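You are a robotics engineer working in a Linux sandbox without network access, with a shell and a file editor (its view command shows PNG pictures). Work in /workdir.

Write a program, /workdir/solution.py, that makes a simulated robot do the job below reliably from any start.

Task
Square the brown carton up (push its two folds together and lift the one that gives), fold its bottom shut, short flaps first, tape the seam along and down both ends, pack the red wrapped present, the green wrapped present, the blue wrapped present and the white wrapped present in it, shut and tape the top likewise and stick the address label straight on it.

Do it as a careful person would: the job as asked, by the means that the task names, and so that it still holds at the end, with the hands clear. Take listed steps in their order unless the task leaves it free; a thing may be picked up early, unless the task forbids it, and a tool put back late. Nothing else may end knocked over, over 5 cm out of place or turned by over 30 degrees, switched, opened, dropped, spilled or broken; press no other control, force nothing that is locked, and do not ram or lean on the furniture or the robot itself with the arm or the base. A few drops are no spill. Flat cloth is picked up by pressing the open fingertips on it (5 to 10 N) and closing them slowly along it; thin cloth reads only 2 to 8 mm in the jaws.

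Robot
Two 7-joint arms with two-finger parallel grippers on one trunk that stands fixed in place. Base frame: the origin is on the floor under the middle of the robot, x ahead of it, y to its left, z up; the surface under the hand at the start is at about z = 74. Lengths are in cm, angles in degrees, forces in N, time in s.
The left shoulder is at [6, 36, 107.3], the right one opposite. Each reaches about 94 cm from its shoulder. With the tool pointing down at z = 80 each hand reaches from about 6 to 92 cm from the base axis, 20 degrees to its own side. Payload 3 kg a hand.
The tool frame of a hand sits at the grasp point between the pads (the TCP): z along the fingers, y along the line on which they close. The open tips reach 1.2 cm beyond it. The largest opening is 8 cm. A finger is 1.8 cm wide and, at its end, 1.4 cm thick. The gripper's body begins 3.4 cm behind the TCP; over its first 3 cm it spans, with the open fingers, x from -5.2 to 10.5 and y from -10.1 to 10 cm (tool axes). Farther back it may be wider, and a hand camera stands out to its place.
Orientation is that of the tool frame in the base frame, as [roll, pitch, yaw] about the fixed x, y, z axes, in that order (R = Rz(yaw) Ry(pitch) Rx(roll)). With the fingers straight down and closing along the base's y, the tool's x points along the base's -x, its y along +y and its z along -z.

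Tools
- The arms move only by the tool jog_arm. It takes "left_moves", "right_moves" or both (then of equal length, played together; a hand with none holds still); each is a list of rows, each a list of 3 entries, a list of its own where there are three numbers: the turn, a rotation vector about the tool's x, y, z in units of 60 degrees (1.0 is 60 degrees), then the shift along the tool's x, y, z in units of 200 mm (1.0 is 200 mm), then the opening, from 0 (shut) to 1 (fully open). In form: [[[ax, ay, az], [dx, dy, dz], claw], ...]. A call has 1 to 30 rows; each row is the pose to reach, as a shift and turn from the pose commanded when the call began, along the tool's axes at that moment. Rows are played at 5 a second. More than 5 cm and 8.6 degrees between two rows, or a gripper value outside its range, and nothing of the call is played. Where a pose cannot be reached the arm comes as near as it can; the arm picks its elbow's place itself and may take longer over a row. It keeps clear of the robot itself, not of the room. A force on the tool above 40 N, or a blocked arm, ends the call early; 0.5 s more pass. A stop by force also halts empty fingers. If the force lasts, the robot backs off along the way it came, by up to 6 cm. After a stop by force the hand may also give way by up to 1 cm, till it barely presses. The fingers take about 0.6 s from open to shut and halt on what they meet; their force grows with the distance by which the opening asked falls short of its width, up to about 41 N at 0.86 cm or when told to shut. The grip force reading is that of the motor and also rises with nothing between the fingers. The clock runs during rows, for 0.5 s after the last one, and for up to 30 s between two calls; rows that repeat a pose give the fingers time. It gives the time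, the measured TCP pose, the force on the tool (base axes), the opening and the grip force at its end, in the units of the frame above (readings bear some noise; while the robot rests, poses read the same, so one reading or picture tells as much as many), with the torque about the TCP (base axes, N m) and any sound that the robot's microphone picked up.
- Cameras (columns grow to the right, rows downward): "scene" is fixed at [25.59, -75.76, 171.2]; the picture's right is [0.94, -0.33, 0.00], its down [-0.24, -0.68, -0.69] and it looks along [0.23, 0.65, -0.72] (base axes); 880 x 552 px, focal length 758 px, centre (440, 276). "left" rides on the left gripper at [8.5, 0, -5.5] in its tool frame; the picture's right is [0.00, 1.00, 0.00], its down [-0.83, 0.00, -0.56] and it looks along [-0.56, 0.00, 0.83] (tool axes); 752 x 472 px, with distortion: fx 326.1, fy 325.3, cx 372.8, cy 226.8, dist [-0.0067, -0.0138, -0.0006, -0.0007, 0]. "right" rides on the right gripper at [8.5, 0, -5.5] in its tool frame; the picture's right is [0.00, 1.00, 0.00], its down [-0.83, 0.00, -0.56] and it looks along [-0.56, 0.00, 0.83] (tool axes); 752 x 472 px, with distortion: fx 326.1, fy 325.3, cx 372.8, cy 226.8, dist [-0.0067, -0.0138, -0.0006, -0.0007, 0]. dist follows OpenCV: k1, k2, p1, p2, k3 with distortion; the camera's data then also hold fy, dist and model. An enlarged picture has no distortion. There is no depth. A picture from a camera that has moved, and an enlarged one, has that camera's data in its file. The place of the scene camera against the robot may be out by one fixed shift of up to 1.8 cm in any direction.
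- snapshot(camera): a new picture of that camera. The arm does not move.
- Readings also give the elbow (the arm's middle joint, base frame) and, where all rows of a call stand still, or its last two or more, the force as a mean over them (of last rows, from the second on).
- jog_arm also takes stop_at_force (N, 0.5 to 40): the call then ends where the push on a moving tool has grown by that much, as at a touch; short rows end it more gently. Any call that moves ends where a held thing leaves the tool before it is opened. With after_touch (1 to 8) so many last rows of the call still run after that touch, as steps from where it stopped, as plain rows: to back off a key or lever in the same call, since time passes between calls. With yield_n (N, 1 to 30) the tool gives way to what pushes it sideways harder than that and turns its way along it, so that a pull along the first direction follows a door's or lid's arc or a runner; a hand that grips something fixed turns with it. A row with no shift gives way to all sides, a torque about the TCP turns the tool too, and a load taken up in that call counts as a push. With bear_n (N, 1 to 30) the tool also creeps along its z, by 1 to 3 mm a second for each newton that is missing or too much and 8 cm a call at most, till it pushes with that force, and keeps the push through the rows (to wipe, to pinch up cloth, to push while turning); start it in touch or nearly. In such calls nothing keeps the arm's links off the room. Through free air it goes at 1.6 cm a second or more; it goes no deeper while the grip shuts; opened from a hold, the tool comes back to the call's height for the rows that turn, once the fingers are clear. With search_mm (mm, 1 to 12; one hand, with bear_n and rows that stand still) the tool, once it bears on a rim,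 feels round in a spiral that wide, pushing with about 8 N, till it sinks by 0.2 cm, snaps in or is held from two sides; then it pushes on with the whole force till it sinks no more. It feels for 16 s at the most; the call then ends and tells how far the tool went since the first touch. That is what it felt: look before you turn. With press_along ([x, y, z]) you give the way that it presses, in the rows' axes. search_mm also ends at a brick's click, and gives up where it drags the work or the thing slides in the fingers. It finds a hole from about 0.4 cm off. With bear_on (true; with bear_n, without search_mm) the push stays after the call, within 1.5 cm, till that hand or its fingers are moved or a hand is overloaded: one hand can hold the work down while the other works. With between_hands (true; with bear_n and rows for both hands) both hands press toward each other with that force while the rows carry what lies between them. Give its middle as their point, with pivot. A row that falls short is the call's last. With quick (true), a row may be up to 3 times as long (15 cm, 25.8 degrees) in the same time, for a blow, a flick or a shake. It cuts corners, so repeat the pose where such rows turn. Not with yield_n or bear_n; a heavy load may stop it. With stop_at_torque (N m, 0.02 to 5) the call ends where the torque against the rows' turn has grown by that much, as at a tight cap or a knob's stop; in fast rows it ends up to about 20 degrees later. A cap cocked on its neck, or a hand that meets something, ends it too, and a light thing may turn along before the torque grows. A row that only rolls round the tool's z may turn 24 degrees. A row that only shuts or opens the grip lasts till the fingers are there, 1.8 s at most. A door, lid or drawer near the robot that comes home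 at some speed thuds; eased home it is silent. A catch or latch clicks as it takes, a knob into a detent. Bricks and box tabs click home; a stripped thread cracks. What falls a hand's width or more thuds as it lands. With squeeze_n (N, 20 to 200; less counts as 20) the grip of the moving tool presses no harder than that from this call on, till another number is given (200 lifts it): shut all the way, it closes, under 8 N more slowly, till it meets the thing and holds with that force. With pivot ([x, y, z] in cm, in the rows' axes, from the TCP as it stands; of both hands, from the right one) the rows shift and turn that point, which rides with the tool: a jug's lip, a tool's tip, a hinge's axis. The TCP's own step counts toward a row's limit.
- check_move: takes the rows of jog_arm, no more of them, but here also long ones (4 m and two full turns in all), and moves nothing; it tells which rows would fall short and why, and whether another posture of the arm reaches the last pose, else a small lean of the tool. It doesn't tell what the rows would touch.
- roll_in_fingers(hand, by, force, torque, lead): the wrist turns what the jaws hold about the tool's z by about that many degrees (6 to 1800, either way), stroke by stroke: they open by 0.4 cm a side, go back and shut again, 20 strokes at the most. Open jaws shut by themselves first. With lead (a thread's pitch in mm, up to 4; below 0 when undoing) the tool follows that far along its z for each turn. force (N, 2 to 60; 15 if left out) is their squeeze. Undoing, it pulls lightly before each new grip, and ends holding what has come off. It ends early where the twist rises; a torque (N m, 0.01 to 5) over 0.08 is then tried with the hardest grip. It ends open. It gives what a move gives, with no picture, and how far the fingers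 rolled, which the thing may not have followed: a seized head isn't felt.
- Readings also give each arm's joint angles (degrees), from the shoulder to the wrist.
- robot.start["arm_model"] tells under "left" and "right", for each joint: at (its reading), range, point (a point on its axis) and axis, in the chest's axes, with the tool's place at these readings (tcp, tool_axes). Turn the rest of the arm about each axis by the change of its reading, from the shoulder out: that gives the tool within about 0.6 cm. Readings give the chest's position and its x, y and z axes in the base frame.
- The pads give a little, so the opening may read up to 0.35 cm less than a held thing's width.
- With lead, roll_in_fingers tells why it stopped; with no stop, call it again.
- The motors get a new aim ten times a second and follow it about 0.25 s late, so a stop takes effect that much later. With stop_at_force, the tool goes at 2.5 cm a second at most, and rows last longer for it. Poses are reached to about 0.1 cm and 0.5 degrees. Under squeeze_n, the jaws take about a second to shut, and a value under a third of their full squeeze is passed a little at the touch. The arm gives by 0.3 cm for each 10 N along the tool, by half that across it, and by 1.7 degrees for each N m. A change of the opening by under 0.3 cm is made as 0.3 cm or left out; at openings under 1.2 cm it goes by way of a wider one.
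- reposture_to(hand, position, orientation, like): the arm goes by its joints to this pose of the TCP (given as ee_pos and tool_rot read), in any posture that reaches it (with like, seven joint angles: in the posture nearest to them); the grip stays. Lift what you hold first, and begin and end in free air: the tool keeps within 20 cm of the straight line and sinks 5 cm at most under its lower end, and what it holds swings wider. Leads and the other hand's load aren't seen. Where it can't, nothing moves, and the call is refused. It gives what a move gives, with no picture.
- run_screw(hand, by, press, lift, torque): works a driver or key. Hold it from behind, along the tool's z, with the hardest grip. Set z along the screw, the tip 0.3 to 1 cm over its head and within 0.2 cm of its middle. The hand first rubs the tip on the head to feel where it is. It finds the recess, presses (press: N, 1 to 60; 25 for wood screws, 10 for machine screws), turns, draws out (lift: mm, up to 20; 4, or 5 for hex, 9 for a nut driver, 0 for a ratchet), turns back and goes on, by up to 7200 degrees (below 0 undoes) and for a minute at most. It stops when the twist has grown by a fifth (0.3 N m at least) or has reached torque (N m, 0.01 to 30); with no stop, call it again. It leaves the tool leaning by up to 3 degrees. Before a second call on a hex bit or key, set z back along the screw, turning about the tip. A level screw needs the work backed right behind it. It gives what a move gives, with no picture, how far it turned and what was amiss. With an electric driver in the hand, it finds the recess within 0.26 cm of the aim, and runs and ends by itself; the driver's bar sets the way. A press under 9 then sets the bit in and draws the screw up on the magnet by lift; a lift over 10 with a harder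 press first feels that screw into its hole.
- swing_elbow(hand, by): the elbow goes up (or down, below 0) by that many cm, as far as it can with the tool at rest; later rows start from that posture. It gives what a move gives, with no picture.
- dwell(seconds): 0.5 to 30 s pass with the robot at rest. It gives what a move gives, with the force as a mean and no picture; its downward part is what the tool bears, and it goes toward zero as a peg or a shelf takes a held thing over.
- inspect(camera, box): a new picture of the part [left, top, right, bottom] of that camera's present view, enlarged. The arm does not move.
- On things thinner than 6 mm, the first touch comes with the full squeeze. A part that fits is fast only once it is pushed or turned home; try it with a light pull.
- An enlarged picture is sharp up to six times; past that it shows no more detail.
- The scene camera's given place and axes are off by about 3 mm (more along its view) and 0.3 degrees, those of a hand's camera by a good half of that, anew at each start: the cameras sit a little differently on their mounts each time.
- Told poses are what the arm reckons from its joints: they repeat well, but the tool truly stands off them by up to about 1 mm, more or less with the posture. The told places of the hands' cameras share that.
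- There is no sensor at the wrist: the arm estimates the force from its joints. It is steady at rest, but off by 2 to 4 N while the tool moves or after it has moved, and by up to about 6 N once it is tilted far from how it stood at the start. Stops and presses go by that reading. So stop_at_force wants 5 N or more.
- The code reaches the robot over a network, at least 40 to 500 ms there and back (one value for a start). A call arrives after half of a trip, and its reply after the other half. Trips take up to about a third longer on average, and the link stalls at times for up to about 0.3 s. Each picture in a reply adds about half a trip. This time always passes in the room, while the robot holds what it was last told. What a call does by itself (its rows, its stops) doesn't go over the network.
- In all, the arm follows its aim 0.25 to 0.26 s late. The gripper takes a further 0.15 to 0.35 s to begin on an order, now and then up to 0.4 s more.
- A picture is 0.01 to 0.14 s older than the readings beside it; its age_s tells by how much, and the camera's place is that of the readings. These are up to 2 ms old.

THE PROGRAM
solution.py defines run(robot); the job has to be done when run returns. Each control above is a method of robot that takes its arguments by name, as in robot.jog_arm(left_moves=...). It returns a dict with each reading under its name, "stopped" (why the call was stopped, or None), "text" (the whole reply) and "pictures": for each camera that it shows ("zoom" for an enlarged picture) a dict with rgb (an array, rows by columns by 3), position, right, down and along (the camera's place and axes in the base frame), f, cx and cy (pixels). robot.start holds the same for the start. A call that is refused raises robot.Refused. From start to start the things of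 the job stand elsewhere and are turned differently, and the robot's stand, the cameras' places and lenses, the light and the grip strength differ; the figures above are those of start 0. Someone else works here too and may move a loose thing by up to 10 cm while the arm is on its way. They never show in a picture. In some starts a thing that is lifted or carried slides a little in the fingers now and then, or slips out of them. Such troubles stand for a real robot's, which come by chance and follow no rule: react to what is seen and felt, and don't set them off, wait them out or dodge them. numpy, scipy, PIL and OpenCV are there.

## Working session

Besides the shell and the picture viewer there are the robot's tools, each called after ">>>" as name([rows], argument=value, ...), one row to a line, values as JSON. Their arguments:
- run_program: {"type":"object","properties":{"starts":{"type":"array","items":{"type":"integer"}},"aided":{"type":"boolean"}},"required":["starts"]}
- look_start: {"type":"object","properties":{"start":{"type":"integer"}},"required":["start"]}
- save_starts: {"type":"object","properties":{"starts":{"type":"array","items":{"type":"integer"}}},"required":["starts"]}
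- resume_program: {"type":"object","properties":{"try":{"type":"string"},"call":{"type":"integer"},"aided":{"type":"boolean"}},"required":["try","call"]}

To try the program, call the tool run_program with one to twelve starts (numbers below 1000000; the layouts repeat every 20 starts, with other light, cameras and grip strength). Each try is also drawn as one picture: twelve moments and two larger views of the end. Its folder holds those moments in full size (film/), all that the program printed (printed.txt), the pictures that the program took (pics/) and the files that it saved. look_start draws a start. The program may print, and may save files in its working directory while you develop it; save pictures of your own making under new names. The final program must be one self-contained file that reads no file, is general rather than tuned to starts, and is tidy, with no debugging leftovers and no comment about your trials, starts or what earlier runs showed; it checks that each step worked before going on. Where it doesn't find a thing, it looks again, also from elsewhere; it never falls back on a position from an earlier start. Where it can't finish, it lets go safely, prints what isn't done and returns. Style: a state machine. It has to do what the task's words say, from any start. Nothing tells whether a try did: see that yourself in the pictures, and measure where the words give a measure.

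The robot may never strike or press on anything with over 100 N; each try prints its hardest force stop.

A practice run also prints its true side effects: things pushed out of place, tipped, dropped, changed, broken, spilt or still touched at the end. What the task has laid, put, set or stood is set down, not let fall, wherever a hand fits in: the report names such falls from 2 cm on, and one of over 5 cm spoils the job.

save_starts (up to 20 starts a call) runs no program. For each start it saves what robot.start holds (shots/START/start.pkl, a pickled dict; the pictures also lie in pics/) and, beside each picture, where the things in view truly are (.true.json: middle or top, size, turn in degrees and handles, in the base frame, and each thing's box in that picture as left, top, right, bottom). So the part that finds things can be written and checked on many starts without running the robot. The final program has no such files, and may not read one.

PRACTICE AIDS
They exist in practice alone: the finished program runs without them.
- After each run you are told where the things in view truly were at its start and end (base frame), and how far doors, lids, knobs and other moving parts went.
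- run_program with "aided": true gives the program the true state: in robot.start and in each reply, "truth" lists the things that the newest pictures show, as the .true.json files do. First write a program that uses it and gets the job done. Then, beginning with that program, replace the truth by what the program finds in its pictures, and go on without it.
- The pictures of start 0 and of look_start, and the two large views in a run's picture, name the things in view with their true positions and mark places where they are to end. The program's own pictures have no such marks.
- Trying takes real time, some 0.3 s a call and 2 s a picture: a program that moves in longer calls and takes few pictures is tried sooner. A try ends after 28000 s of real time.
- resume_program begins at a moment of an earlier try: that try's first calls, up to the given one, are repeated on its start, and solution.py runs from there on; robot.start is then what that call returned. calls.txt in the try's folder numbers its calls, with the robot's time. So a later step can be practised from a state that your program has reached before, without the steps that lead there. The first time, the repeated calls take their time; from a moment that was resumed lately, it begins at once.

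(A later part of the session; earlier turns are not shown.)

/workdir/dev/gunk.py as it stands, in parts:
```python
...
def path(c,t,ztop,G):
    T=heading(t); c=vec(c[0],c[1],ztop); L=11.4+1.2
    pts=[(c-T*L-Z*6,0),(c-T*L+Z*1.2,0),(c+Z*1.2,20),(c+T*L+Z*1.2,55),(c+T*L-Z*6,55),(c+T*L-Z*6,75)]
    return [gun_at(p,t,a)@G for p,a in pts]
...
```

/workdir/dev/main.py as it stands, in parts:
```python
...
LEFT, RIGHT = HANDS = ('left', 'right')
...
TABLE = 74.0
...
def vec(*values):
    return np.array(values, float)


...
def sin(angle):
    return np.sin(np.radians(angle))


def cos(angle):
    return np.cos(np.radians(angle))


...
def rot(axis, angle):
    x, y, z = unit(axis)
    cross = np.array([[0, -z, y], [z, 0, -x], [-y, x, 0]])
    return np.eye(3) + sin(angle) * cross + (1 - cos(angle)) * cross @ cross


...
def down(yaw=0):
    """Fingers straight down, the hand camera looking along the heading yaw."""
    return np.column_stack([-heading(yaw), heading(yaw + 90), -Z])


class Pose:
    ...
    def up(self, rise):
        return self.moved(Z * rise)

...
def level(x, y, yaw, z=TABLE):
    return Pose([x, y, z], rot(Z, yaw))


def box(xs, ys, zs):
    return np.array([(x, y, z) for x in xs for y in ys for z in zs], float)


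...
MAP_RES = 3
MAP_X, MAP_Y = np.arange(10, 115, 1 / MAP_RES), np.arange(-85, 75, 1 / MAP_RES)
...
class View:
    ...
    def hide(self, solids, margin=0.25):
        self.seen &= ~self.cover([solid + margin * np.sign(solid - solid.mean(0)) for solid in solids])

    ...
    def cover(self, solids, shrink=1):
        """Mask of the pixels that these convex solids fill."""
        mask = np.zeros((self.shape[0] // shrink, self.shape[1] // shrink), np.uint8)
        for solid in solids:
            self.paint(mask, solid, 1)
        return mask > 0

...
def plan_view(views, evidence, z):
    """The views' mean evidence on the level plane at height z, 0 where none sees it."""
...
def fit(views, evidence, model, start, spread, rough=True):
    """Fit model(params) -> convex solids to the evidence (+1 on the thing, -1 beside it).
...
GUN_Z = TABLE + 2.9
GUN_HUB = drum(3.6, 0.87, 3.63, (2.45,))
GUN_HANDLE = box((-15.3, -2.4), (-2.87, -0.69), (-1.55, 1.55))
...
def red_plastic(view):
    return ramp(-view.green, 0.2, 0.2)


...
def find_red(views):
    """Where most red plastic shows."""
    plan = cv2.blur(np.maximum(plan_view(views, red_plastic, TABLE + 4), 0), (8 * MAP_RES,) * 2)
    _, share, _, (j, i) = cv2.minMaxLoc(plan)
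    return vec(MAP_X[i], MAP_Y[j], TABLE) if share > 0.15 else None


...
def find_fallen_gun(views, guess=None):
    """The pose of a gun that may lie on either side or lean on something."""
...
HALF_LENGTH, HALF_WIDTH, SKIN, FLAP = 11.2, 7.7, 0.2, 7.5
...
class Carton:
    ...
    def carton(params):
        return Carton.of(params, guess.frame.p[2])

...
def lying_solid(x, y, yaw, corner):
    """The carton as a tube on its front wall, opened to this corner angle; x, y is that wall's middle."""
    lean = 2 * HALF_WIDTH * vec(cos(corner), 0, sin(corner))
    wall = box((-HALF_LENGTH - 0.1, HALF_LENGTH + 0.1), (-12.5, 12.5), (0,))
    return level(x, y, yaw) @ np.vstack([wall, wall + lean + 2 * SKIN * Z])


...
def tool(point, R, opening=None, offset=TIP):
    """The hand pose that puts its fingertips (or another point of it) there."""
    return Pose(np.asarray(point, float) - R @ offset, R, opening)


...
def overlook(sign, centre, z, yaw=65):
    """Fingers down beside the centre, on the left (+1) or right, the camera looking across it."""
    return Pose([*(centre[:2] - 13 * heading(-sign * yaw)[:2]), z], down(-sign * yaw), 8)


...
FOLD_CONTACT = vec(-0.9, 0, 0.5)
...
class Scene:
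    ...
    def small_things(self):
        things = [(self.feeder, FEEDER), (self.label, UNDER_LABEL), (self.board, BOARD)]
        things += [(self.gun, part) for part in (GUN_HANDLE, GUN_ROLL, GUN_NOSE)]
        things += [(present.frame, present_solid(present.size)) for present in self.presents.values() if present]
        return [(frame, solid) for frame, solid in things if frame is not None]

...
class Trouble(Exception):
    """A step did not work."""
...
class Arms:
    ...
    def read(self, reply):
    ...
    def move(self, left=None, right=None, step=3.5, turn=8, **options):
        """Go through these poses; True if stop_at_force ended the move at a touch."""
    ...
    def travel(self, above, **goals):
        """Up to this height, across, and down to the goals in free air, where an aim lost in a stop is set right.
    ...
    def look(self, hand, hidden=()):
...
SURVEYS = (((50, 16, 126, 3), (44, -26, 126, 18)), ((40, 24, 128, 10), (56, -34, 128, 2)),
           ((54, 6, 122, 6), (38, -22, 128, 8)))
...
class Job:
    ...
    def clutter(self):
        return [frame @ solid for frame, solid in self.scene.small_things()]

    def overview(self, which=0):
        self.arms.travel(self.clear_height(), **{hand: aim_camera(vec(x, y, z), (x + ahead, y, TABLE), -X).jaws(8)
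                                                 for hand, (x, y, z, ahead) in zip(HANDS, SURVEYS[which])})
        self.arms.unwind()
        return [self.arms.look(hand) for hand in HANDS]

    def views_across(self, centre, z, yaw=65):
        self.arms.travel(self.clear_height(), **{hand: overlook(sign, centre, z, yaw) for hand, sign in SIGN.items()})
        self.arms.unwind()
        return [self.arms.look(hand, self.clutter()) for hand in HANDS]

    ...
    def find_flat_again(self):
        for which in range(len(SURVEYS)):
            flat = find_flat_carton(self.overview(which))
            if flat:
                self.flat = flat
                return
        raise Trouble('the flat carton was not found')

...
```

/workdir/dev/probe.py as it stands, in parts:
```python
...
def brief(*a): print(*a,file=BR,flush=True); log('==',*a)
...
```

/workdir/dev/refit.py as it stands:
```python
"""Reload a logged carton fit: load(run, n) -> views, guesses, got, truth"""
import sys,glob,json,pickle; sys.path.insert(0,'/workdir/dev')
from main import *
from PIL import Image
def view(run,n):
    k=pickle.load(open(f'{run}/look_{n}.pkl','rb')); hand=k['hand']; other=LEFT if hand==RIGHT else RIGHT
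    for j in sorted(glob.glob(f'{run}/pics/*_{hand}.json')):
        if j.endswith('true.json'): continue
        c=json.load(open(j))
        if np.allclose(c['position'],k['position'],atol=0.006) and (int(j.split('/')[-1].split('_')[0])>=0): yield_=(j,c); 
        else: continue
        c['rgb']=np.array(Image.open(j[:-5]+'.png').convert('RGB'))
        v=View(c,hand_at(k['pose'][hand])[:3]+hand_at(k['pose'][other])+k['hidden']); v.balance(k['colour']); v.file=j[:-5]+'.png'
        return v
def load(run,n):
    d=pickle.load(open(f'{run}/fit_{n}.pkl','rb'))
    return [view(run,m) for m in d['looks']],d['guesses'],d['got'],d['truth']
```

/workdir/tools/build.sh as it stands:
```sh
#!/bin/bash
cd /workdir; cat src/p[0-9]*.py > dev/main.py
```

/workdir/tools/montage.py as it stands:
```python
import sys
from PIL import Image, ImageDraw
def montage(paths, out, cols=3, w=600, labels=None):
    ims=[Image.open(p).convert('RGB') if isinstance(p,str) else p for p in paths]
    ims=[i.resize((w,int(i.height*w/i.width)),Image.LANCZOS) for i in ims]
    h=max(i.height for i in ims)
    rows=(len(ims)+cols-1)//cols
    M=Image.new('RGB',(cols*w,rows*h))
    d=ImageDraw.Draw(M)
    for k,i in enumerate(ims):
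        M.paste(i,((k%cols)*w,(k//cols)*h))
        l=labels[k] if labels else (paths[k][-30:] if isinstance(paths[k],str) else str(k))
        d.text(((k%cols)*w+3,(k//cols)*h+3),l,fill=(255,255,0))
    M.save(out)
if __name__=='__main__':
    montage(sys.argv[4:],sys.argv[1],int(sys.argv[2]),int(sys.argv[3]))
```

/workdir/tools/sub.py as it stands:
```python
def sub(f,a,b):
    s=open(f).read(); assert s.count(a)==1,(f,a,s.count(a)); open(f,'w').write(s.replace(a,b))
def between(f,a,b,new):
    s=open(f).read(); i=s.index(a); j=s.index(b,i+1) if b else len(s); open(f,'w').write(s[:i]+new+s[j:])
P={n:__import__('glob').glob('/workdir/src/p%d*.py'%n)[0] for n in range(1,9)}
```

View /workdir/view/m.png

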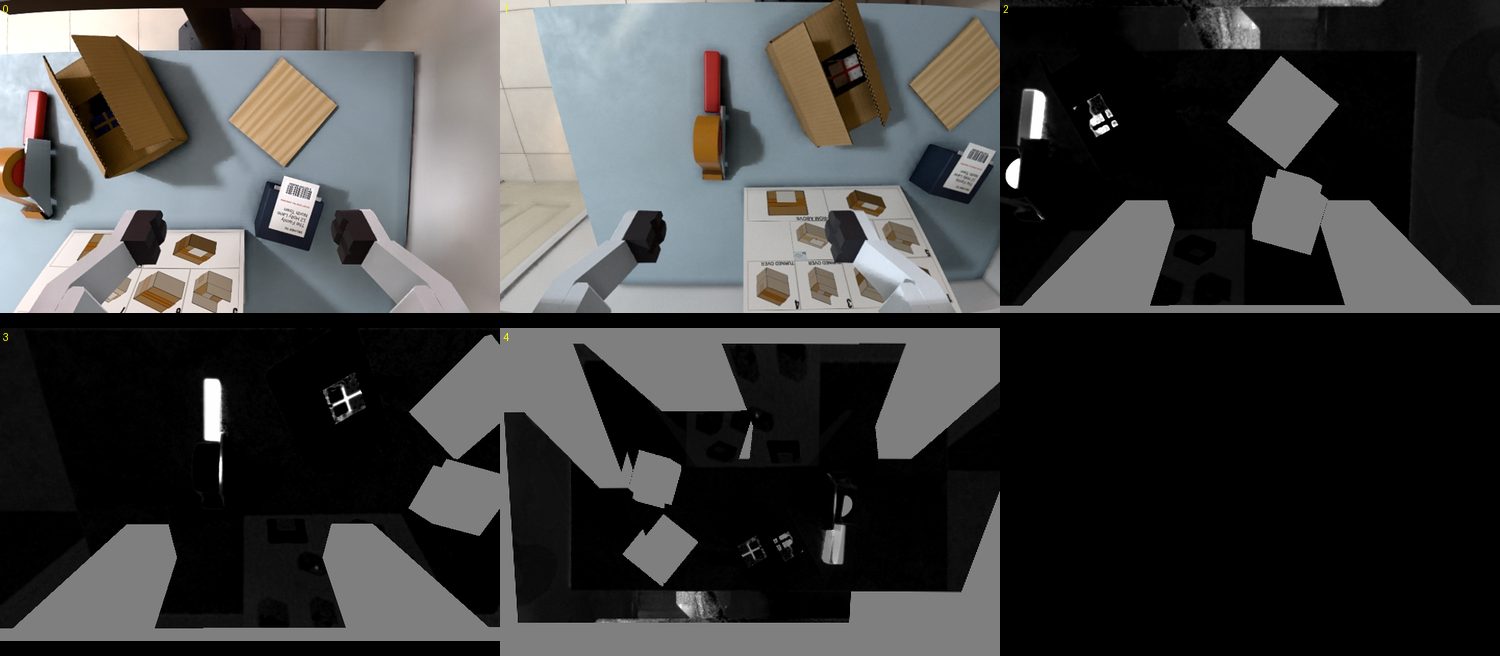

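```bash
cd /workdir; ls runs/085_start330/pics | grep png | tr '\n' ' '; python tools/montage.py view/m.png 3 600 runs/085_start330/film/0[456]*.png $(ls runs/085_start330/pics/*.png | sed -n 14,16p); for r in 085_start330 085_start325 085_start326 085_start327 085_start328; do sed -n '/>square/,/>stand_up/p' runs/$r/log.txt | grep -E "square:14(25|26|28|31|32)" | grep -v "^==" | cut -c1-190 | sed 's/q\[[^]]*\]//g'; echo; done
```

```text
000_left.png 000_right.png 000_scene.png 002_left.png 003_right.png 008_left.png 009_right.png 021_left.png 022_right.png 027_left.png 028_right.png 039_left.png 041_right.png 046_left.png 047_right.png 068_left.png 069_right.png 073_left.png 074_right.png 078_left.png 079_right.png 083_left.png 084_right.png 087_left.png 088_right.png 092_left.png 093_right.png 096_left.png 097_right.png 101_left.png 102_right.png 106_left.png 107_right.png 110_left.png 111_right.png 115_left.png 116_right.png 119_left.png 120_right.png 125_left.png 126_right.png 130_left.png 131_right.png 134_left.png 135_right.png 139_left.png 140_right.png #42 t69  square:1425 | l[55.9,2.0,88.4] F[2,18,9] o4.0 g0 
#43 t74  square:1426 | l[55.2,-2.6,92.4] F[0,3,-1] o3.96 g0  | r[52.5,-25.3,87.8] F[0,-3,0] o3.96 g0 
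#44 t78  square:1428 | l[55.4,-3.0,93.1] F[1,4,-2] o3.96 g0  | r[53.0,-21.6,89.4] F[2,-3,3] o3.96 g1  stopped in row 11 (left hand): the f
#45 t80  square:1431 | l[55.4,-1.5,91.7] F[2,4,0] o3.96 g0  | r[52.2,-26.8,87.0] F[1,-2,2] o3.96 g1  stopped in row 7 (right hand): the fo

#45 t71  square:1425 | l[50.8,2.5,88.4] F[0,21,12] o4.03 g1 
#46 t77  square:1426 | l[50.5,-2.2,92.4] F[0,3,2] o4.0 g0  | r[50.0,-25.0,87.8] F[-2,-3,-1] o4.03 g0 
#47 t80  square:1428 | l[50.7,-2.5,93.1] F[0,3,4] o4.0 g0  | r[50.1,-21.2,89.2] F[0,-4,-1] o4.03 g0  stopped in row 11 (left hand): the forc
#48 t84  square:1431 | l[50.6,2.9,87.4] F[0,1,0] o4.0 g0  | r[50.0,-30.5,82.5] F[1,-3,0] o4.03 g0 
#49 t88  square:1432 | l[50.7,10.9,91.4] F[1,0,1] o4.0 g0  | r[49.8,-33.4,92.4] F[-1,-3,1] o4.03 g0 

#29 t47  square:1425 | l[50.8,2.6,88.3] F[-3,18,10] o4.02 g1 
#30 t52  square:1426 | l[51.0,-2.0,92.4] F[0,1,1] o4.02 g0  | r[52.5,-24.8,87.8] F[0,-1,-1] o4.02 g0 
#31 t56  square:1428 | l[51.2,-2.5,93.0] F[0,3,5] o3.98 g0  | r[52.2,-21.2,89.2] F[0,-3,0] o4.02 g0  stopped in row 11 (right hand): the forc
#32 t60  square:1431 | l[50.5,2.9,87.3] F[-1,-3,2] o4.02 g0  | r[52.9,-30.3,82.5] F[-1,0,0] o4.02 g0 
#33 t64  square:1432 | l[50.0,10.9,91.2] F[1,-3,0] o4.02 g0  | r[53.2,-33.3,92.5] F[-1,0,-1] o4.02 g0 

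#44 t70  square:1425 | l[53.7,5.5,88.3] F[-1,18,11] o3.96 g0 
#45 t76  square:1426 | l[53.9,0.9,92.5] F[0,3,0] o3.96 g0  | r[55.9,-21.9,87.8] F[1,-1,-1] o3.99 g0 
#46 t79  square:1428 | l[54.1,0.4,93.1] F[-2,13,5] o3.94 g0  | r[55.7,-18.0,89.4] F[3,-11,-2] o4.04 g0 
#47 t84  square:1431 | l[53.5,6.0,87.5] F[0,3,1] o3.96 g0  | r[56.3,-27.4,82.5] F[1,0,0] o4.0 g0 
#48 t87  square:1432 | l[52.8,14.0,91.6] F[0,1,0] o3.96 g0  | r[56.5,-30.3,92.6] F[1,0,0] o3.99 g0 

#42 t66  square:1425 | l[55.0,2.3,88.3] F[-6,15,6] o4.06 g0 
#43 t72  square:1426 | l[55.4,-2.2,92.5] F[-1,2,-1] o4.03 g0  | r[58.1,-25.0,87.7] F[2,-3,-1] o3.99 g0 
#44 t75  square:1428 | l[55.7,-2.7,93.1] F[-2,11,0] o4.03 g0  | r[57.7,-21.1,89.3] F[2,-14,-2] o3.99 g0 
#45 t80  square:1431 | l[54.8,2.8,87.5] F[0,0,-1] o4.03 g0  | r[58.8,-30.4,82.5] F[2,0,2] o3.99 g0 
#46 t83  square:1432 | l[53.9,10.7,91.5] F[0,-2,-1] o4.03 g0  | r[59.0,-33.4,92.6] F[1,0,-1] o3.99 g0 
```

View /workdir/view/m.png

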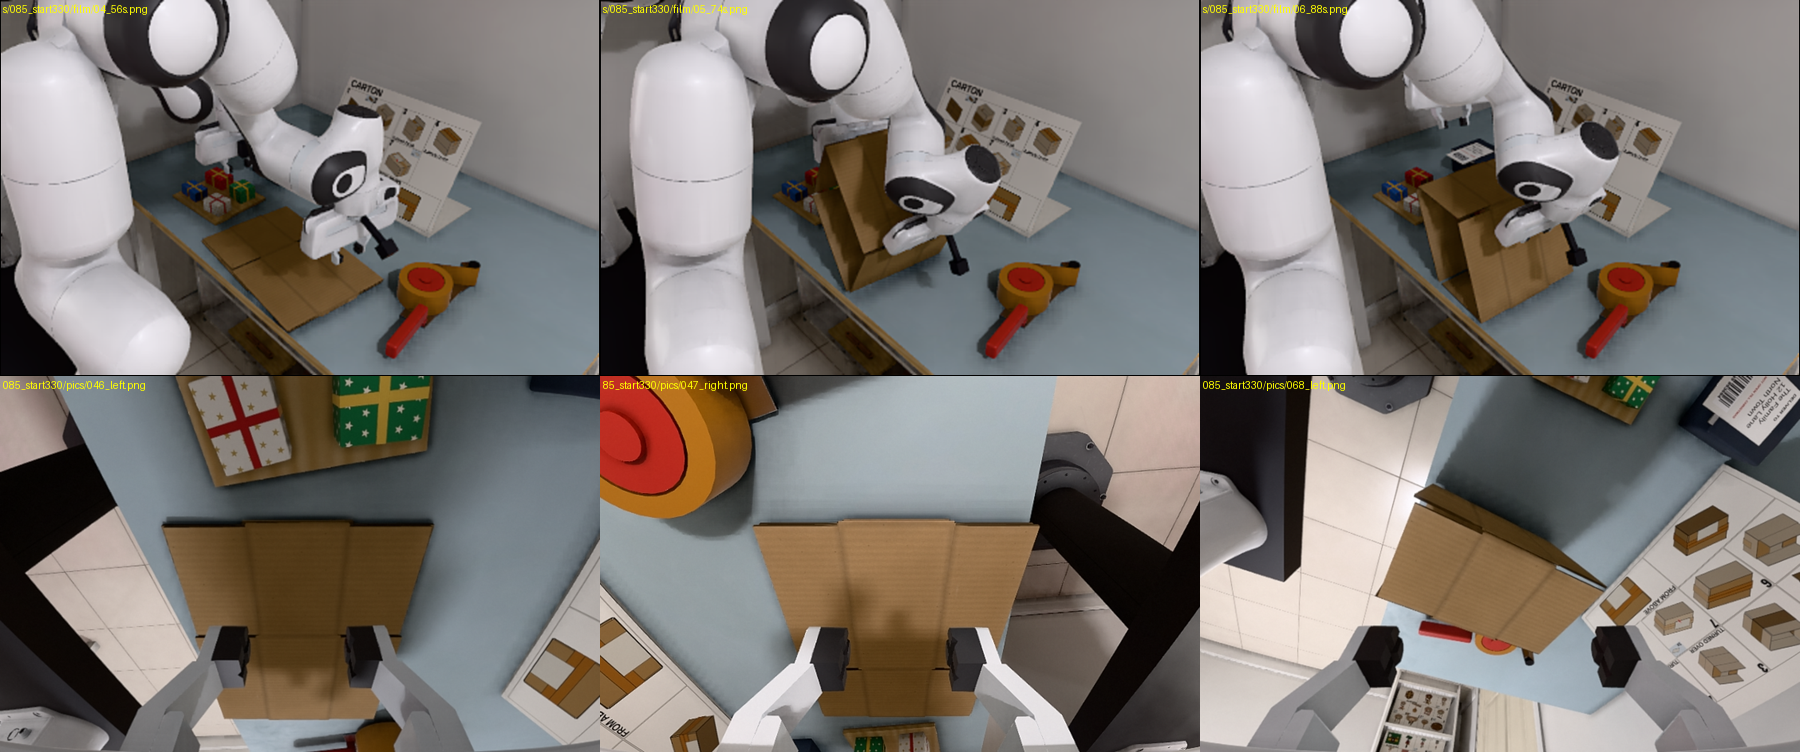

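```bash
cd /workdir; python tools/montage.py view/m.png 4 450 runs/085_start*/far_wall.png; for r in 326 337; do echo == $r; grep -n "TROUBLE\|^>tape\|^>check\|^>fetch" runs/085_start$r/brief.txt | cut -c1-140; done; grep -B14 -m1 "TROUBLE.*did not stick" runs/085_start326/log.txt | cut -c1-250 | sed 's/q\[[^]]*\]//g'
```

```text
== 326
26:>tape #117 t223 
27:TROUBLE #127 tape the tape did not stick to the wall
33:>tape #148 t297 
34:>check_taped #179 t373 
72:>tape #373 t749 
73:>check_taped #401 t821 
== 337
25:>tape #105 t205 
26:>check_taped #135 t284 
28:TROUBLE #139 check_taped the tape does not reach far down both ends
34:>tape #154 t314 
35:>check_taped #188 t396 
79:>tape #375 t752 
80:>check_taped #403 t822 
#115 t218  grip_gun:1555 lift_gun:1570 | r[54.6,-49.3,76.9] F[1,0,2] o6.01 g0 
#116 t220  grip_gun:1556 lift_gun:1570 | r[54.7,-49.3,77.0] F[-1,1,3] o2.18 g39 
#117 t223  lift_gun:1571 take_gun:1574 | r[58.6,-51.7,85.3] F[-1,0,-4] o2.18 g39 
== >tape #117 t223 
#118 t228  carry_gun:1715 run_tape:1730 roller[13.95,-11.9,-6.0]FK[-2,0,-3]M[-0.28,0.0,-0.29] | r[70.6,-17.3,104.2] F[-2,-1,-3] o2.18 g39 
#119 t231  run_tape:1731 tape:1719 roller[13.18,-0.02,-5.97]FK[-1,-1,-3]M[-0.3,-0.01,-0.13] | r[65.4,-6.5,104.2] F[0,-1,-3] o2.18 g39 
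#120 t235  roll_on_wall:1684 run_tape:1733 roller[11.49,-0.15,-0.25]FK[3,-1,-4]M[-0.29,-1.09,-0.4] | r[64.8,-6.9,109.7] F[3,1,-4] o2.26 g39 
#121 t236  roll_on_wall:1686 run_tape:1733 roller[12.3,-0.14,-0.47]FK[-1,0,-4]M[-0.22,-0.28,-0.15] | r[64.6,-6.9,109.7] F[-1,0,-4] o2.18 g39 
#122 t243  roll_on_wall:1684 run_tape:1733 roller[10.15,-0.01,0.1]FK[4,-1,-5]M[-0.29,-1.05,-0.42] | r[64.7,-6.8,109.7] F[4,1,-5] o2.42 g38 
#123 t244  roll_on_wall:1686 run_tape:1733 roller[12.28,0.07,-0.49]FK[0,0,-5]M[-0.22,-0.21,-0.13] | r[64.6,-6.8,109.7] F[0,0,-5] o2.18 g39 
#124 t250  carry_gun:1715 put_gun_back:1758 roller[9.64,-40.43,-13.19]FK[-2,0,-3]M[-0.32,0.11,-0.06] | r[58.6,-51.7,87.7] F[-2,-1,-3] o2.18 g39 
#125 t254  put_gun_back:1759 tape:1722 | l[44.5,-15.4,103.3] F[0,0,1] o4.68 g0  roller[9.08,-38.12,-14.41]FK[-1,-1,-1]M[-0.15,-0.05,-0.04] | r[54.6,-49.4,77.4] F[0,-1,-1] o2.18 g39 
#126 t256  put_gun_back:1761 tape:1722 roller[9.15,-38.05,-14.45]FK[0,-1,-3]M[-0.18,0.38,-0.03] | r[54.7,-49.3,77.4] F[0,-1,-3] o2.18 g39  stopped in row 3 (right hand): the force on the tool changed by as much as was asked; t
#127 t257  put_gun_back:1762 tape:1722 roller[9.11,-38.01,-14.44]FK[-1,-1,0]M[0.01,0.05,-0.08] | r[54.6,-49.2,77.4] F[0,-1,0] o6.01 g0 
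== TROUBLE #127 tape the tape did not stick to the wall
```

View /workdir/view/m.png

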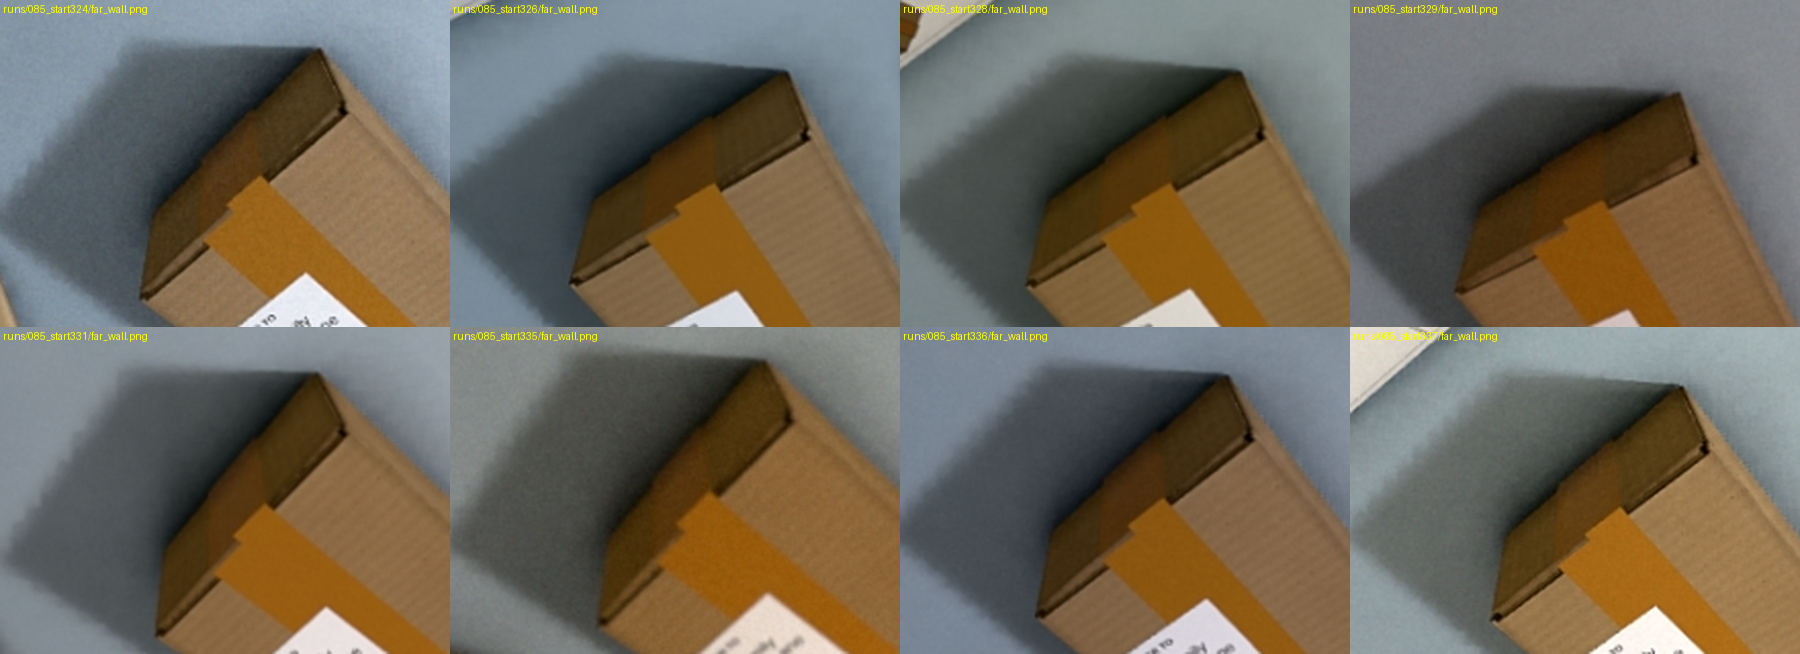

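```bash
cd /workdir; cat > /tmp/a.py <<'E'
import sys; sys.path.insert(0,'/workdir/dev'); sys.path.insert(0,'/workdir/tools')
from refit import *
import pickle,re,os
# warm values of "red" pixels on and off the gun's box, in the first overview of each run
rows=[]
for run in sorted(glob.glob('runs/08[05]_start*')+glob.glob('runs/07[789]_start*')):
    for n in (2,3):
        try:
            k=pickle.load(open(f'{run}/look_{n}.pkl','rb')); v=view(run,n); t=k['truth']['red tape gun']
        except Exception as e: continue
        if v is None: continue
        g=level(*t['centre'][:2],t['yaw'],GUN_Z)
        on=cv2.erode(np.uint8(v.cover([g@GUN_HANDLE,g@GUN_HUB])&v.seen),np.ones((3,3)))>0
        red=(red_plastic(v)>0)&v.seen
        tab=v.cover([box((24,110),(-72,60),(TABLE,))])
        off=red&~tab
        if (on&red).sum()>200: rows.append((run[5:],n,*np.percentile(v.warm[on&red],(2,20,50)).round(2),np.median(-v.green[on&red]).round(2),off.sum(),*(np.percentile(v.warm[off],(50,95)).round(2) if off.sum()>100 else (0,0))))
a=np.array([r[2:] for r in rows]); print(len(a),a.min(0),np.median(a,0),a.max(0))
for r in sorted(rows,key=lambda r:-r[6])[:8]: print(*r)
for r in sorted(rows,key=lambda r:r[3])[:5]: print(*r)
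run='runs/085_start341'; v=view(run,346); red=(red_plastic(v)>0)&v.seen
for name,sl in (('foot',np.s_[:75,250:420]),('gun',np.s_[130:210,20:80]),('inside',np.s_[130:220,110:200])):
    print(name,red[sl].sum(),np.percentile(v.warm[sl][red[sl]],(5,50,95)).round(2),np.percentile(-v.green[sl][red[sl]],(5,50,95)).round(2))
E
python /tmp/a.py
```

```text
12 [0.47       0.52       0.59       0.27000001 0.         0.
 0.        ] [0.585      0.89       1.175      0.44500001 0.         0.
 0.        ] [7.10000000e-01 1.31000000e+00 1.79000000e+00 5.69999993e-01
 5.68000000e+02 5.40000000e-01 7.10000000e-01]
080_start278 2 0.65 0.9 1.02 0.43 568 0.38 0.55
080_start275 2 0.49 0.78 0.96 0.41 448 0.54 0.71
080_start277 2 0.54 0.57 0.65 0.3 3 0 0
085_start335 2 0.53 0.87 1.11 0.41 2 0 0
080_start275 3 0.59 1.07 1.54 0.54 0 0 0
080_start277 3 0.58 0.89 1.32 0.52 0 0 0
080_start278 3 0.71 1.05 1.51 0.57 0 0 0
080_start297 2 0.52 0.56 0.62 0.28 0 0 0
085_start337 2 0.47 0.52 0.59 0.27 0 0 0
080_start297 2 0.52 0.56 0.62 0.28 0 0 0
080_start277 2 0.54 0.57 0.65 0.3 3 0 0
080_start275 2 0.49 0.78 0.96 0.41 448 0.54 0.71
085_start335 2 0.53 0.87 1.11 0.41 2 0 0
foot 2304 [0.46 0.6  0.73] [0.21 0.25 0.32]
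gun 1436 [0.54 1.71 2.18] [0.23 0.57 0.75]
inside 693 [-1.22 -0.5   0.78] [0.21 0.36 0.45]
```

```bash
cd /workdir; cat tools/ed.sh; cat > /tmp/ed.py <<'E'
from sub import *
between(P[4],"def lying_solid(","    return params if match > 0.45",'''def lying_solid(x, y, yaw, corner, half_wall):
    """The carton as a tube on the wall of this half width, opened to this corner angle; x, y is that wall's middle."""
    lean = 2 * (HALF_LENGTH + HALF_WIDTH - half_wall) * vec(cos(corner), 0, sin(corner))
    wall = box((-half_wall - 0.1, half_wall + 0.1), (-12.5, 12.5), (0,))
    return level(x, y, yaw) @ np.vstack([wall, wall + lean + 2 * SKIN * Z])


def find_lying_carton(views, flat, half_wall=HALF_LENGTH):
    """(x, y, yaw, corner angle) of the opened tube that was this flat carton."""
    wall = flat @ (level(-7.5, 0, 0, 0) if half_wall == HALF_LENGTH else level(11, 0, 180, 0))
    params, match = fit(views, cardboard, lambda p: [lying_solid(*p, half_wall)], (*wall.p[:2], wall.yaw, 65),
                        (3, 3, 8, 12))
''')
E
cat tools/sub.py 2>/dev/null || find / -name sub.py -not -path "*/site-packages/*" 2>/dev/null | head
```

```text
#!/bin/bash
cd /workdir/tools && python3 -c "import sys; sys.path.insert(0,'.'); exec(open('/tmp/ed.py').read())" && bash build.sh
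def sub(f,a,b):
    s=open(f).read(); assert s.count(a)==1,(f,a,s.count(a)); open(f,'w').write(s.replace(a,b))
def between(f,a,b,new):
    s=open(f).read(); i=s.index(a); j=s.index(b,i+1) if b else len(s); open(f,'w').write(s[:i]+new+s[j:])
P={n:__import__('glob').glob('/workdir/src/p%d*.py'%n)[0] for n in range(1,9)}
```

```bash
cd /workdir; cat >> /tmp/ed.py <<'E'
sub(P[5],'''def at_lying_flap(''','''def behind_tall_tube(corner, gap):
    """In a frame under the tube on its short wall, x the way it leans: high on the wall that faces away from that."""
    point = vec(18 * cos(corner) - HALF_WIDTH - SKIN - gap, 0, 18 * sin(corner))
    return tool(point, rot(Y, -35) @ down(0), 4, FOLD_CONTACT)


def at_lying_flap(''')
sub(P[6],'''    def obstacles(self):''','''    def before_table(self):
        """Strips that cover what shows between the robot and the table."""
        return [box((self.edge - 40, self.edge), (y, y + 10), (TABLE,)) for y in range(-80, 80, 10)]

    def obstacles(self):''')
sub(P[8],'''        tube = find_lying_carton(self.views_across(self.flat.p, TABLE + 40), self.flat)
        if tube is None:
            self.find_flat_again()
''','''        views = self.views_across(self.flat.p, TABLE + 40)
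        tube = find_lying_carton(views, self.flat)
        if tube is None:
            self.tip_onto_long_wall(views)
            self.find_flat_again()
''')
sub(P[8],'''    def turn_carton(self, goal):''','''    def tip_onto_long_wall(self, views):
        """A tube that was let go too early may have come down on its short wall."""
        tube = find_lying_carton(views, self.flat, HALF_WIDTH)
        if tube is not None:
            first, last = (level(*tube[:3]) @ behind_tall_tube(tube[3], gap) for gap in (3, -10))
            self.arms.travel(TABLE + 30, left=overlook(1, self.flat.p + 25 * Y, TABLE + 40), right=first.up(5))
            self.arms.move(right=[first, last], step=0.6, stop_at_force=10)
            raise Trouble('the carton stood on its short wall')

    def turn_carton(self, goal):''')
sub(P[8],'''        arms = self.arms
        for which in range(len(SURVEYS)):
            views = self.overview(which)
            for view in views:
                view.hide(self.clutter())
''','''        arms, hidden = self.arms, self.clutter() + self.scene.before_table()
        for which in range(len(SURVEYS)):
            views = self.overview(which)
            for view in views:
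                view.hide(hidden)
''')
sub(P[8],'''                views.append(arms.look(RIGHT, self.clutter()))
            gun = find_fallen_gun(views)''','''                views.append(arms.look(RIGHT, hidden))
            gun = find_fallen_gun(views)''')
E
tools/ed.sh; cat > /tmp/a.py <<'E'
import sys; sys.path.insert(0,'/workdir/dev'); sys.path.insert(0,'/workdir/tools')
from refit import *
import pickle,re,os
run='runs/085_start341'
st=pickle.load(open(sorted(glob.glob(run+'/state_343_*'))[0],'rb')); sc=st['job']['scene']
vs=[view(run,n) for n in (346,347)]
for v in vs: v.hide([f@s for f,s in sc.small_things()]+sc.before_table())
print(find_red(vs))
def both(vs,flat):
    o=[]
    for h,w in ((HALF_LENGTH,flat@level(-7.5,0,0,0)),(HALF_WIDTH,flat@level(11,0,180,0))):
        p,m=fit(vs,cardboard,lambda p:[lying_solid(*p,h)],(*w.p[:2],w.yaw,65),(3,3,8,12)); o+=[p.round(1),round(m,2)]
    return o
for run in sorted(glob.glob('runs/08[05]_start*')):
    txt=open(run+'/brief.txt').read()
    for s,n in re.findall(r'>stand_up #(\d+) .*\n(?:#.*\n)* #(\d+) find_lying',txt)[:2]:
        try:
            flat=pickle.load(open(glob.glob(f'{run}/state_{s}_*')[0],'rb'))['job']['flat']
            vs=[view(run,int(n)-1),view(run,int(n))]
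            if None in vs: continue
        except Exception as e: continue
        print(run[5:],n,*both(vs,flat))
E
python /tmp/a.py
```

```text
None
080_start261 37 [ 52.1  -1.9 -93.1  63.3] 0.89 [ 50.3 -16.3  83.3  37.7] 0.39
080_start266 53 [ 50.9  -4.9 -89.5  62.2] 0.84 [ 50.5 -19.5  88.7  36. ] 0.33
080_start268 49 [ 55.8  -5.1 -83.1  -1.6] 0.75 [ 58.1 -23.9  97.   -0. ] 0.81
080_start268 91 [ 45.3  -5.6 -94.4  64.1] 0.83 [ 43.6 -20.   83.4  37.8] 0.38
080_start269 37 [ 58.   -6.2 -95.7  63.7] 0.84 [ 56.3 -20.5  83.1  38.3] 0.36
080_start271 37 [ 52.6  -3.6 -92.6  66.7] 0.84 [52.5 -9.4 84.2 66.3] 0.32
080_start272 51 [ 54.6  -0.  -83.   65. ] 0.81 [ 56.2 -13.5  96.5  38.3] 0.39
080_start275 33 [ 53.6   1.7 -87.3  62.4] 0.75 [ 54.  -11.3  90.   42.5] 0.28
080_start276 51 [ 52.7   0.3 -88.4  66.8] 0.88 [ 52.6 -13.3  89.5  38.9] 0.4
080_start277 33 [ 47.7   1.9 -81.2  67.4] 0.78 [ 49.7 -11.2  98.8  39. ] 0.38
080_start278 33 [ 48.1   2.1 -92.5  65.2] 0.85 [ 46.6 -12.2  83.4  38. ] 0.4
080_start279 38 [ 53.6  -1.5 -86.1  65.5] 0.84 [ 54.5 -15.2  93.9  38.8] 0.38
080_start297 34 [ 48.1   1.3 -80.9  67.9] 0.78 [ 50.1 -11.8  99.   39. ] 0.37
085_start324 34 [ 55.3  -7.1 -87.7   3.3] 0.77 [ 56.  -26.1  92.2  -0.1] 0.82
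085_start324 56 [ 55.   -6.6 -86.7  66. ] 0.85 [ 55.7 -20.3  93.   38.8] 0.4
085_start325 53 [ 49.7  -5.1 -90.9  65.6] 0.87 [ 48.6 -19.1  84.9  38.4] 0.4
085_start326 37 [ 51.3  -3.9 -86.2  62.9] 0.72 [ 52.  -19.3  93.9  38.8] 0.36
085_start327 53 [ 53.6  -1.5 -85.3  63.8] 0.85 [ 54.6 -15.4  94.3  38.3] 0.37
085_start328 51 [ 55.7  -5.3 -83.6  65. ] 0.8 [ 57.  -18.8  95.5  38.6] 0.34
085_start329 37 [ 58.2  -6.3 -96.5  64.7] 0.96 [ 56.  -20.5  81.2  38.6] 0.39
085_start330 54 [ 53.  -17.1 -94.   93.1] 0.32 [ 53.  -20.8  84.5  71.2] 0.7
085_start330 70 [ 53.  -17.  -94.1  93. ] 0.32 [ 53.  -20.7  84.5  71.2] 0.7
085_start331 53 [ 49.4  -3.6 -91.8  67.3] 0.73 [ 49.  -17.3  88.3  39.1] 0.29
085_start335 32 [ 53.4   0.8 -86.9  65.3] 0.81 [ 53.6 -11.5  89.   44.2] 0.33
085_start336 53 [ 52.1   0.5 -87.2  65.6] 0.84 [ 52.5 -12.9  92.5  39.4] 0.4
085_start337 33 [ 48.7   2.1 -79.3  65.7] 0.77 [ 51.4 -11.3 101.5  38.1] 0.35
085_start341 37 [ 52.   -1.4 -95.9  64.6] 0.72 [ 50.  -15.7  81.4  37.9] 0.38
```

```bash
cd /workdir; cat > /tmp/a.py <<'E'
import sys; sys.path.insert(0,'/workdir/dev'); sys.path.insert(0,'/workdir/tools')
from refit import *
import pickle,re,os
def red2(views,z=4):
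    plan = cv2.blur(plan_view(views, lambda v: np.maximum(red_plastic(v),0), TABLE + z), (8 * MAP_RES,) * 2)
    return plan
def red1(views): return cv2.blur(np.maximum(plan_view(views, red_plastic, TABLE + 4), 0), (8 * MAP_RES,) * 2)
for run in sorted(glob.glob('runs/0[678]*_start*')):
    if not os.path.exists(run+'/log.txt'): continue
    txt=open(run+'/log.txt').read()
    for s,n in re.findall(r'>fetch_gun #(\d+) .*\n(?:#\d+ t.*\n|== #.*\n)*#(\d+) snapshot left overview',txt)[:3]:
        try:
            job=pickle.load(open(glob.glob(f'{run}/state_{s}_*')[0],'rb'))['job']; sc=job['scene']
            vs=[view(run,int(n)),view(run,int(n)+1)]
            if None in vs: continue
            t=pickle.load(open(f'{run}/look_{int(n)+1}.pkl','rb'))['truth'].get('red tape gun')
        except Exception as e: continue
        for v in vs: v.hide([f@s for f,s in sc.small_things()]+sc.before_table())
        o=[]
        for plan in (red1(vs),red2(vs)):
            _,sh,_,(j,i)=cv2.minMaxLoc(plan); far=np.hypot(MAP_X[:,None]-MAP_X[i],MAP_Y-MAP_Y[j])>22
            o+=['(%.0f,%.0f) %.2f other %.2f'%(MAP_X[i],MAP_Y[j],sh,plan[far].max())]
        print(run[5:],n,*o,t and (t['centre'],t['tilt']),sep=' | ')
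E
python /tmp/a.py
```

```text
061_start120 | 335 | (70,-23) 0.45 other 0.00 | (70,-23) 0.47 other 0.03 | ([67.3, -31.1, 76.7], 176)
061_start121 | 356 | (51,-32) 0.04 other 0.00 | (50,-34) 0.34 other 0.00 | ([53.6, -29.2, 82.0], 122)
061_start122 | 127 | (69,-40) 0.37 other 0.00 | (69,-40) 0.48 other 0.00 | None
061_start123 | 90 | (73,-34) 0.50 other 0.06 | (74,-33) 0.62 other 0.10 | None
061_start123 | 322 | (88,-11) 0.61 other 0.01 | (88,-11) 0.61 other 0.07 | None
062_start128 | 187 | (53,-50) 0.65 other 0.03 | (53,-50) 0.65 other 0.04 | None
062_start128 | 247 | (10,-85) 0.00 other 0.00 | (44,-42) 0.00 other 0.00 | None
062_start134 | 155 | (90,-29) 0.50 other 0.00 | (90,-29) 0.50 other 0.01 | None
062_start134 | 168 | (90,-29) 0.50 other 0.00 | (90,-29) 0.50 other 0.00 | None
062_start134 | 181 | (90,-29) 0.50 other 0.00 | (90,-29) 0.50 other 0.01 | None
062_start136 | 186 | (59,-54) 0.62 other 0.03 | (59,-54) 0.63 other 0.03 | None
062_start136 | 244 | (82,-19) 0.57 other 0.00 | (82,-19) 0.57 other 0.01 | None
063_start128 | 176 | (51,-47) 0.65 other 0.05 | (51,-47) 0.66 other 0.06 | None
063_start128 | 180 | (51,-47) 0.65 other 0.05 | (51,-47) 0.66 other 0.06 | None
063_start128 | 184 | (51,-47) 0.65 other 0.05 | (51,-47) 0.66 other 0.06 | None
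064_start141 | 97 | (59,-45) 0.65 other 0.05 | (59,-45) 0.66 other 0.05 | None
064_start146 | 323 | (54,-42) 0.34 other 0.00 | (54,-41) 0.37 other 0.04 | None
064_start146 | 347 | (63,-47) 0.64 other 0.08 | (63,-47) 0.64 other 0.08 | None
065_start161 | 334 | (42,-42) 0.44 other 0.00 | (42,-41) 0.45 other 0.04 | ([51.1, -36.6, 78.9], 90)
065_start161 | 350 | (43,-43) 0.45 other 0.00 | (43,-43) 0.46 other 0.04 | ([52.2, -38.4, 78.9], 90)
065_start161 | 367 | (58,-43) 0.57 other 0.04 | (58,-42) 0.61 other 0.05 | None
065_start162 | 405 | (45,-15) 0.22 other 0.00 | (45,-15) 0.36 other 0.01 | ([52.7, -21.5, 76.7], 176)
065_start162 | 421 | (53,-28) 0.23 other 0.00 | (53,-28) 0.38 other 0.00 | ([59.7, -34.1, 76.7], 176)
065_start162 | 439 | (51,-22) 0.22 other 0.00 | (51,-22) 0.38 other 0.01 | ([57.8, -28.7, 76.7], 176)
065_start165 | 363 | (57,-42) 0.49 other 0.08 | (57,-40) 0.56 other 0.09 | ([52.8, -39.3, 76.9], 0)
065_start165 | 380 | (58,-46) 0.62 other 0.07 | (58,-46) 0.63 other 0.07 | None
065_start166 | 395 | (58,-34) 0.32 other 0.00 | (58,-34) 0.45 other 0.00 | ([56.9, -35.9, 81.5], 90)
065_start166 | 412 | (69,-33) 0.20 other 0.00 | (68,-35) 0.42 other 0.00 | ([64.9, -35.7, 81.7], 90)
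065_start166 | 428 | (65,-43) 0.59 other 0.08 | (65,-42) 0.62 other 0.11 | None
065_start168 | 380 | (55,-43) 0.64 other 0.04 | (55,-43) 0.65 other 0.10 | None
065_start169 | 383 | (64,-47) 0.62 other 0.06 | (64,-47) 0.63 other 0.09 | None
065_start169 | 437 | (52,-49) 0.63 other 0.00 | (53,-49) 0.64 other 0.00 | None
065_start172 | 446 | (77,-3) 0.33 other 0.00 | (77,-3) 0.33 other 0.00 | None
065_start172 | 462 | (77,-14) 0.48 other 0.00 | (77,-14) 0.48 other 0.00 | None
065_start172 | 478 | (67,-26) 0.47 other 0.00 | (68,-26) 0.49 other 0.00 | None
065_start173 | 341 | (59,-34) 0.50 other 0.02 | (60,-33) 0.64 other 0.06 | ([56.3, -34.9, 76.9], 0)
065_start176 | 405 | (62,-44) 0.65 other 0.06 | (63,-44) 0.66 other 0.12 | None
065_start177 | 374 | (31,-34) 0.35 other 0.00 | (31,-34) 0.41 other 0.00 | ([39.4, -34.7, 76.9], 0)
065_start177 | 390 | (31,-34) 0.36 other 0.00 | (31,-34) 0.41 other 0.00 | ([39.4, -34.7, 76.9], 0)
065_start177 | 407 | (45,-41) 0.62 other 0.03 | (45,-41) 0.64 other 0.03 | ([41.6, -40.5, 76.9], 0)
065_start179 | 359 | (37,-19) 0.26 other 0.00 | (38,-18) 0.33 other 0.00 | None
065_start179 | 373 | (37,-19) 0.26 other 0.00 | (38,-18) 0.33 other 0.00 | None
065_start179 | 390 | (47,-31) 0.32 other 0.06 | (47,-31) 0.39 other 0.08 | ([43.5, -28.9, 76.9], 0)
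066_start188 | 137 | (56,-45) 0.66 other 0.06 | (56,-45) 0.67 other 0.06 | None
067_start194 | 136 | (61,-43) 0.54 other 0.09 | (61,-42) 0.59 other 0.10 | None
074_start197 | 164 | (42,-32) 0.03 other 0.00 | (57,-31) 0.36 other 0.02 | None
074_start197 | 194 | (47,-42) 0.65 other 0.01 | (47,-42) 0.65 other 0.02 | None
080_start269 | 122 | (53,-42) 0.24 other 0.00 | (53,-41) 0.25 other 0.00 | None
080_start269 | 154 | (53,-42) 0.27 other 0.00 | (52,-42) 0.27 other 0.00 | None
080_start269 | 194 | (66,-47) 0.63 other 0.07 | (66,-47) 0.64 other 0.07 | None
080_start272 | 163 | (58,-44) 0.63 other 0.07 | (58,-44) 0.64 other 0.08 | None
080_start272 | 396 | (57,-46) 0.63 other 0.06 | (57,-46) 0.64 other 0.07 | None
080_start297 | 344 | (46,-39) 0.51 other 0.00 | (46,-39) 0.56 other 0.00 | ([42.9, -40.5, 76.9], 0)
082_start311 | 2 | (70,-16) 0.42 other 0.00 | (70,-16) 0.44 other 0.00 | ([62.2, -19.7, 78.9], 90)
082_start311 | 26 | (71,-16) 0.42 other 0.00 | (70,-16) 0.44 other 0.00 | ([62.2, -19.7, 78.9], 90)
082_start311 | 61 | (70,-16) 0.42 other 0.00 | (70,-16) 0.45 other 0.00 | ([62.2, -19.7, 78.9], 90)
083_start311 | 2 | (70,-16) 0.43 other 0.00 | (70,-16) 0.45 other 0.00 | ([62.2, -19.7, 78.9], 90)
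083_start311 | 33 | (71,-18) 0.43 other 0.00 | (71,-18) 0.48 other 0.00 | None
083_start311 | 64 | (73,-21) 0.46 other 0.00 | (73,-21) 0.49 other 0.01 | None
085_start335 | 141 | (73,-14) 0.38 other 0.00 | (73,-14) 0.38 other 0.00 | ([66.5, -18.9, 79.0], 90)
085_start335 | 166 | (75,-16) 0.32 other 0.00 | (75,-17) 0.34 other 0.00 | None
085_start335 | 189 | (61,-29) 0.12 other 0.00 | (63,-26) 0.24 other 0.00 | ([56.3, -31.7, 76.7], 176)
085_start341 | 346 | (46,-32) 0.12 other 0.00 | (45,-32) 0.37 other 0.04 | ([54.0, -34.2, 78.6], 90)
085_start341 | 372 | (46,-33) 0.13 other 0.00 | (46,-32) 0.37 other 0.04 | ([54.0, -34.2, 78.6], 90)
085_start341 | 398 | (46,-32) 0.10 other 0.00 | (46,-32) 0.37 other 0.04 | ([54.0, -34.2, 78.6], 90)
```

```bash
cd /workdir; cat > /tmp/ed.py <<'E'
from sub import *
sub(P[3],'''    plan = cv2.blur(np.maximum(plan_view(views, red_plastic, TABLE + 4), 0), (8 * MAP_RES,) * 2)
''','''    plan = cv2.blur(plan_view(views, lambda view: np.maximum(red_plastic(view), 0), TABLE + 4), (8 * MAP_RES,) * 2)
''')
E
tools/ed.sh; cat dev/stub.py; cat > solution.py <<'E'
import sys; sys.path.insert(0,'/workdir/dev')
import probe
def run(robot): probe.run(robot, stop=lambda name,job: name=='fold_long_flaps')
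E
```

```text
import sys; sys.path.insert(0,'/workdir/dev')
import probe
def run(robot):
    probe.run(robot,stop=lambda name,job: name=='look_again' and sum(job.setbacks.values())>16)
```

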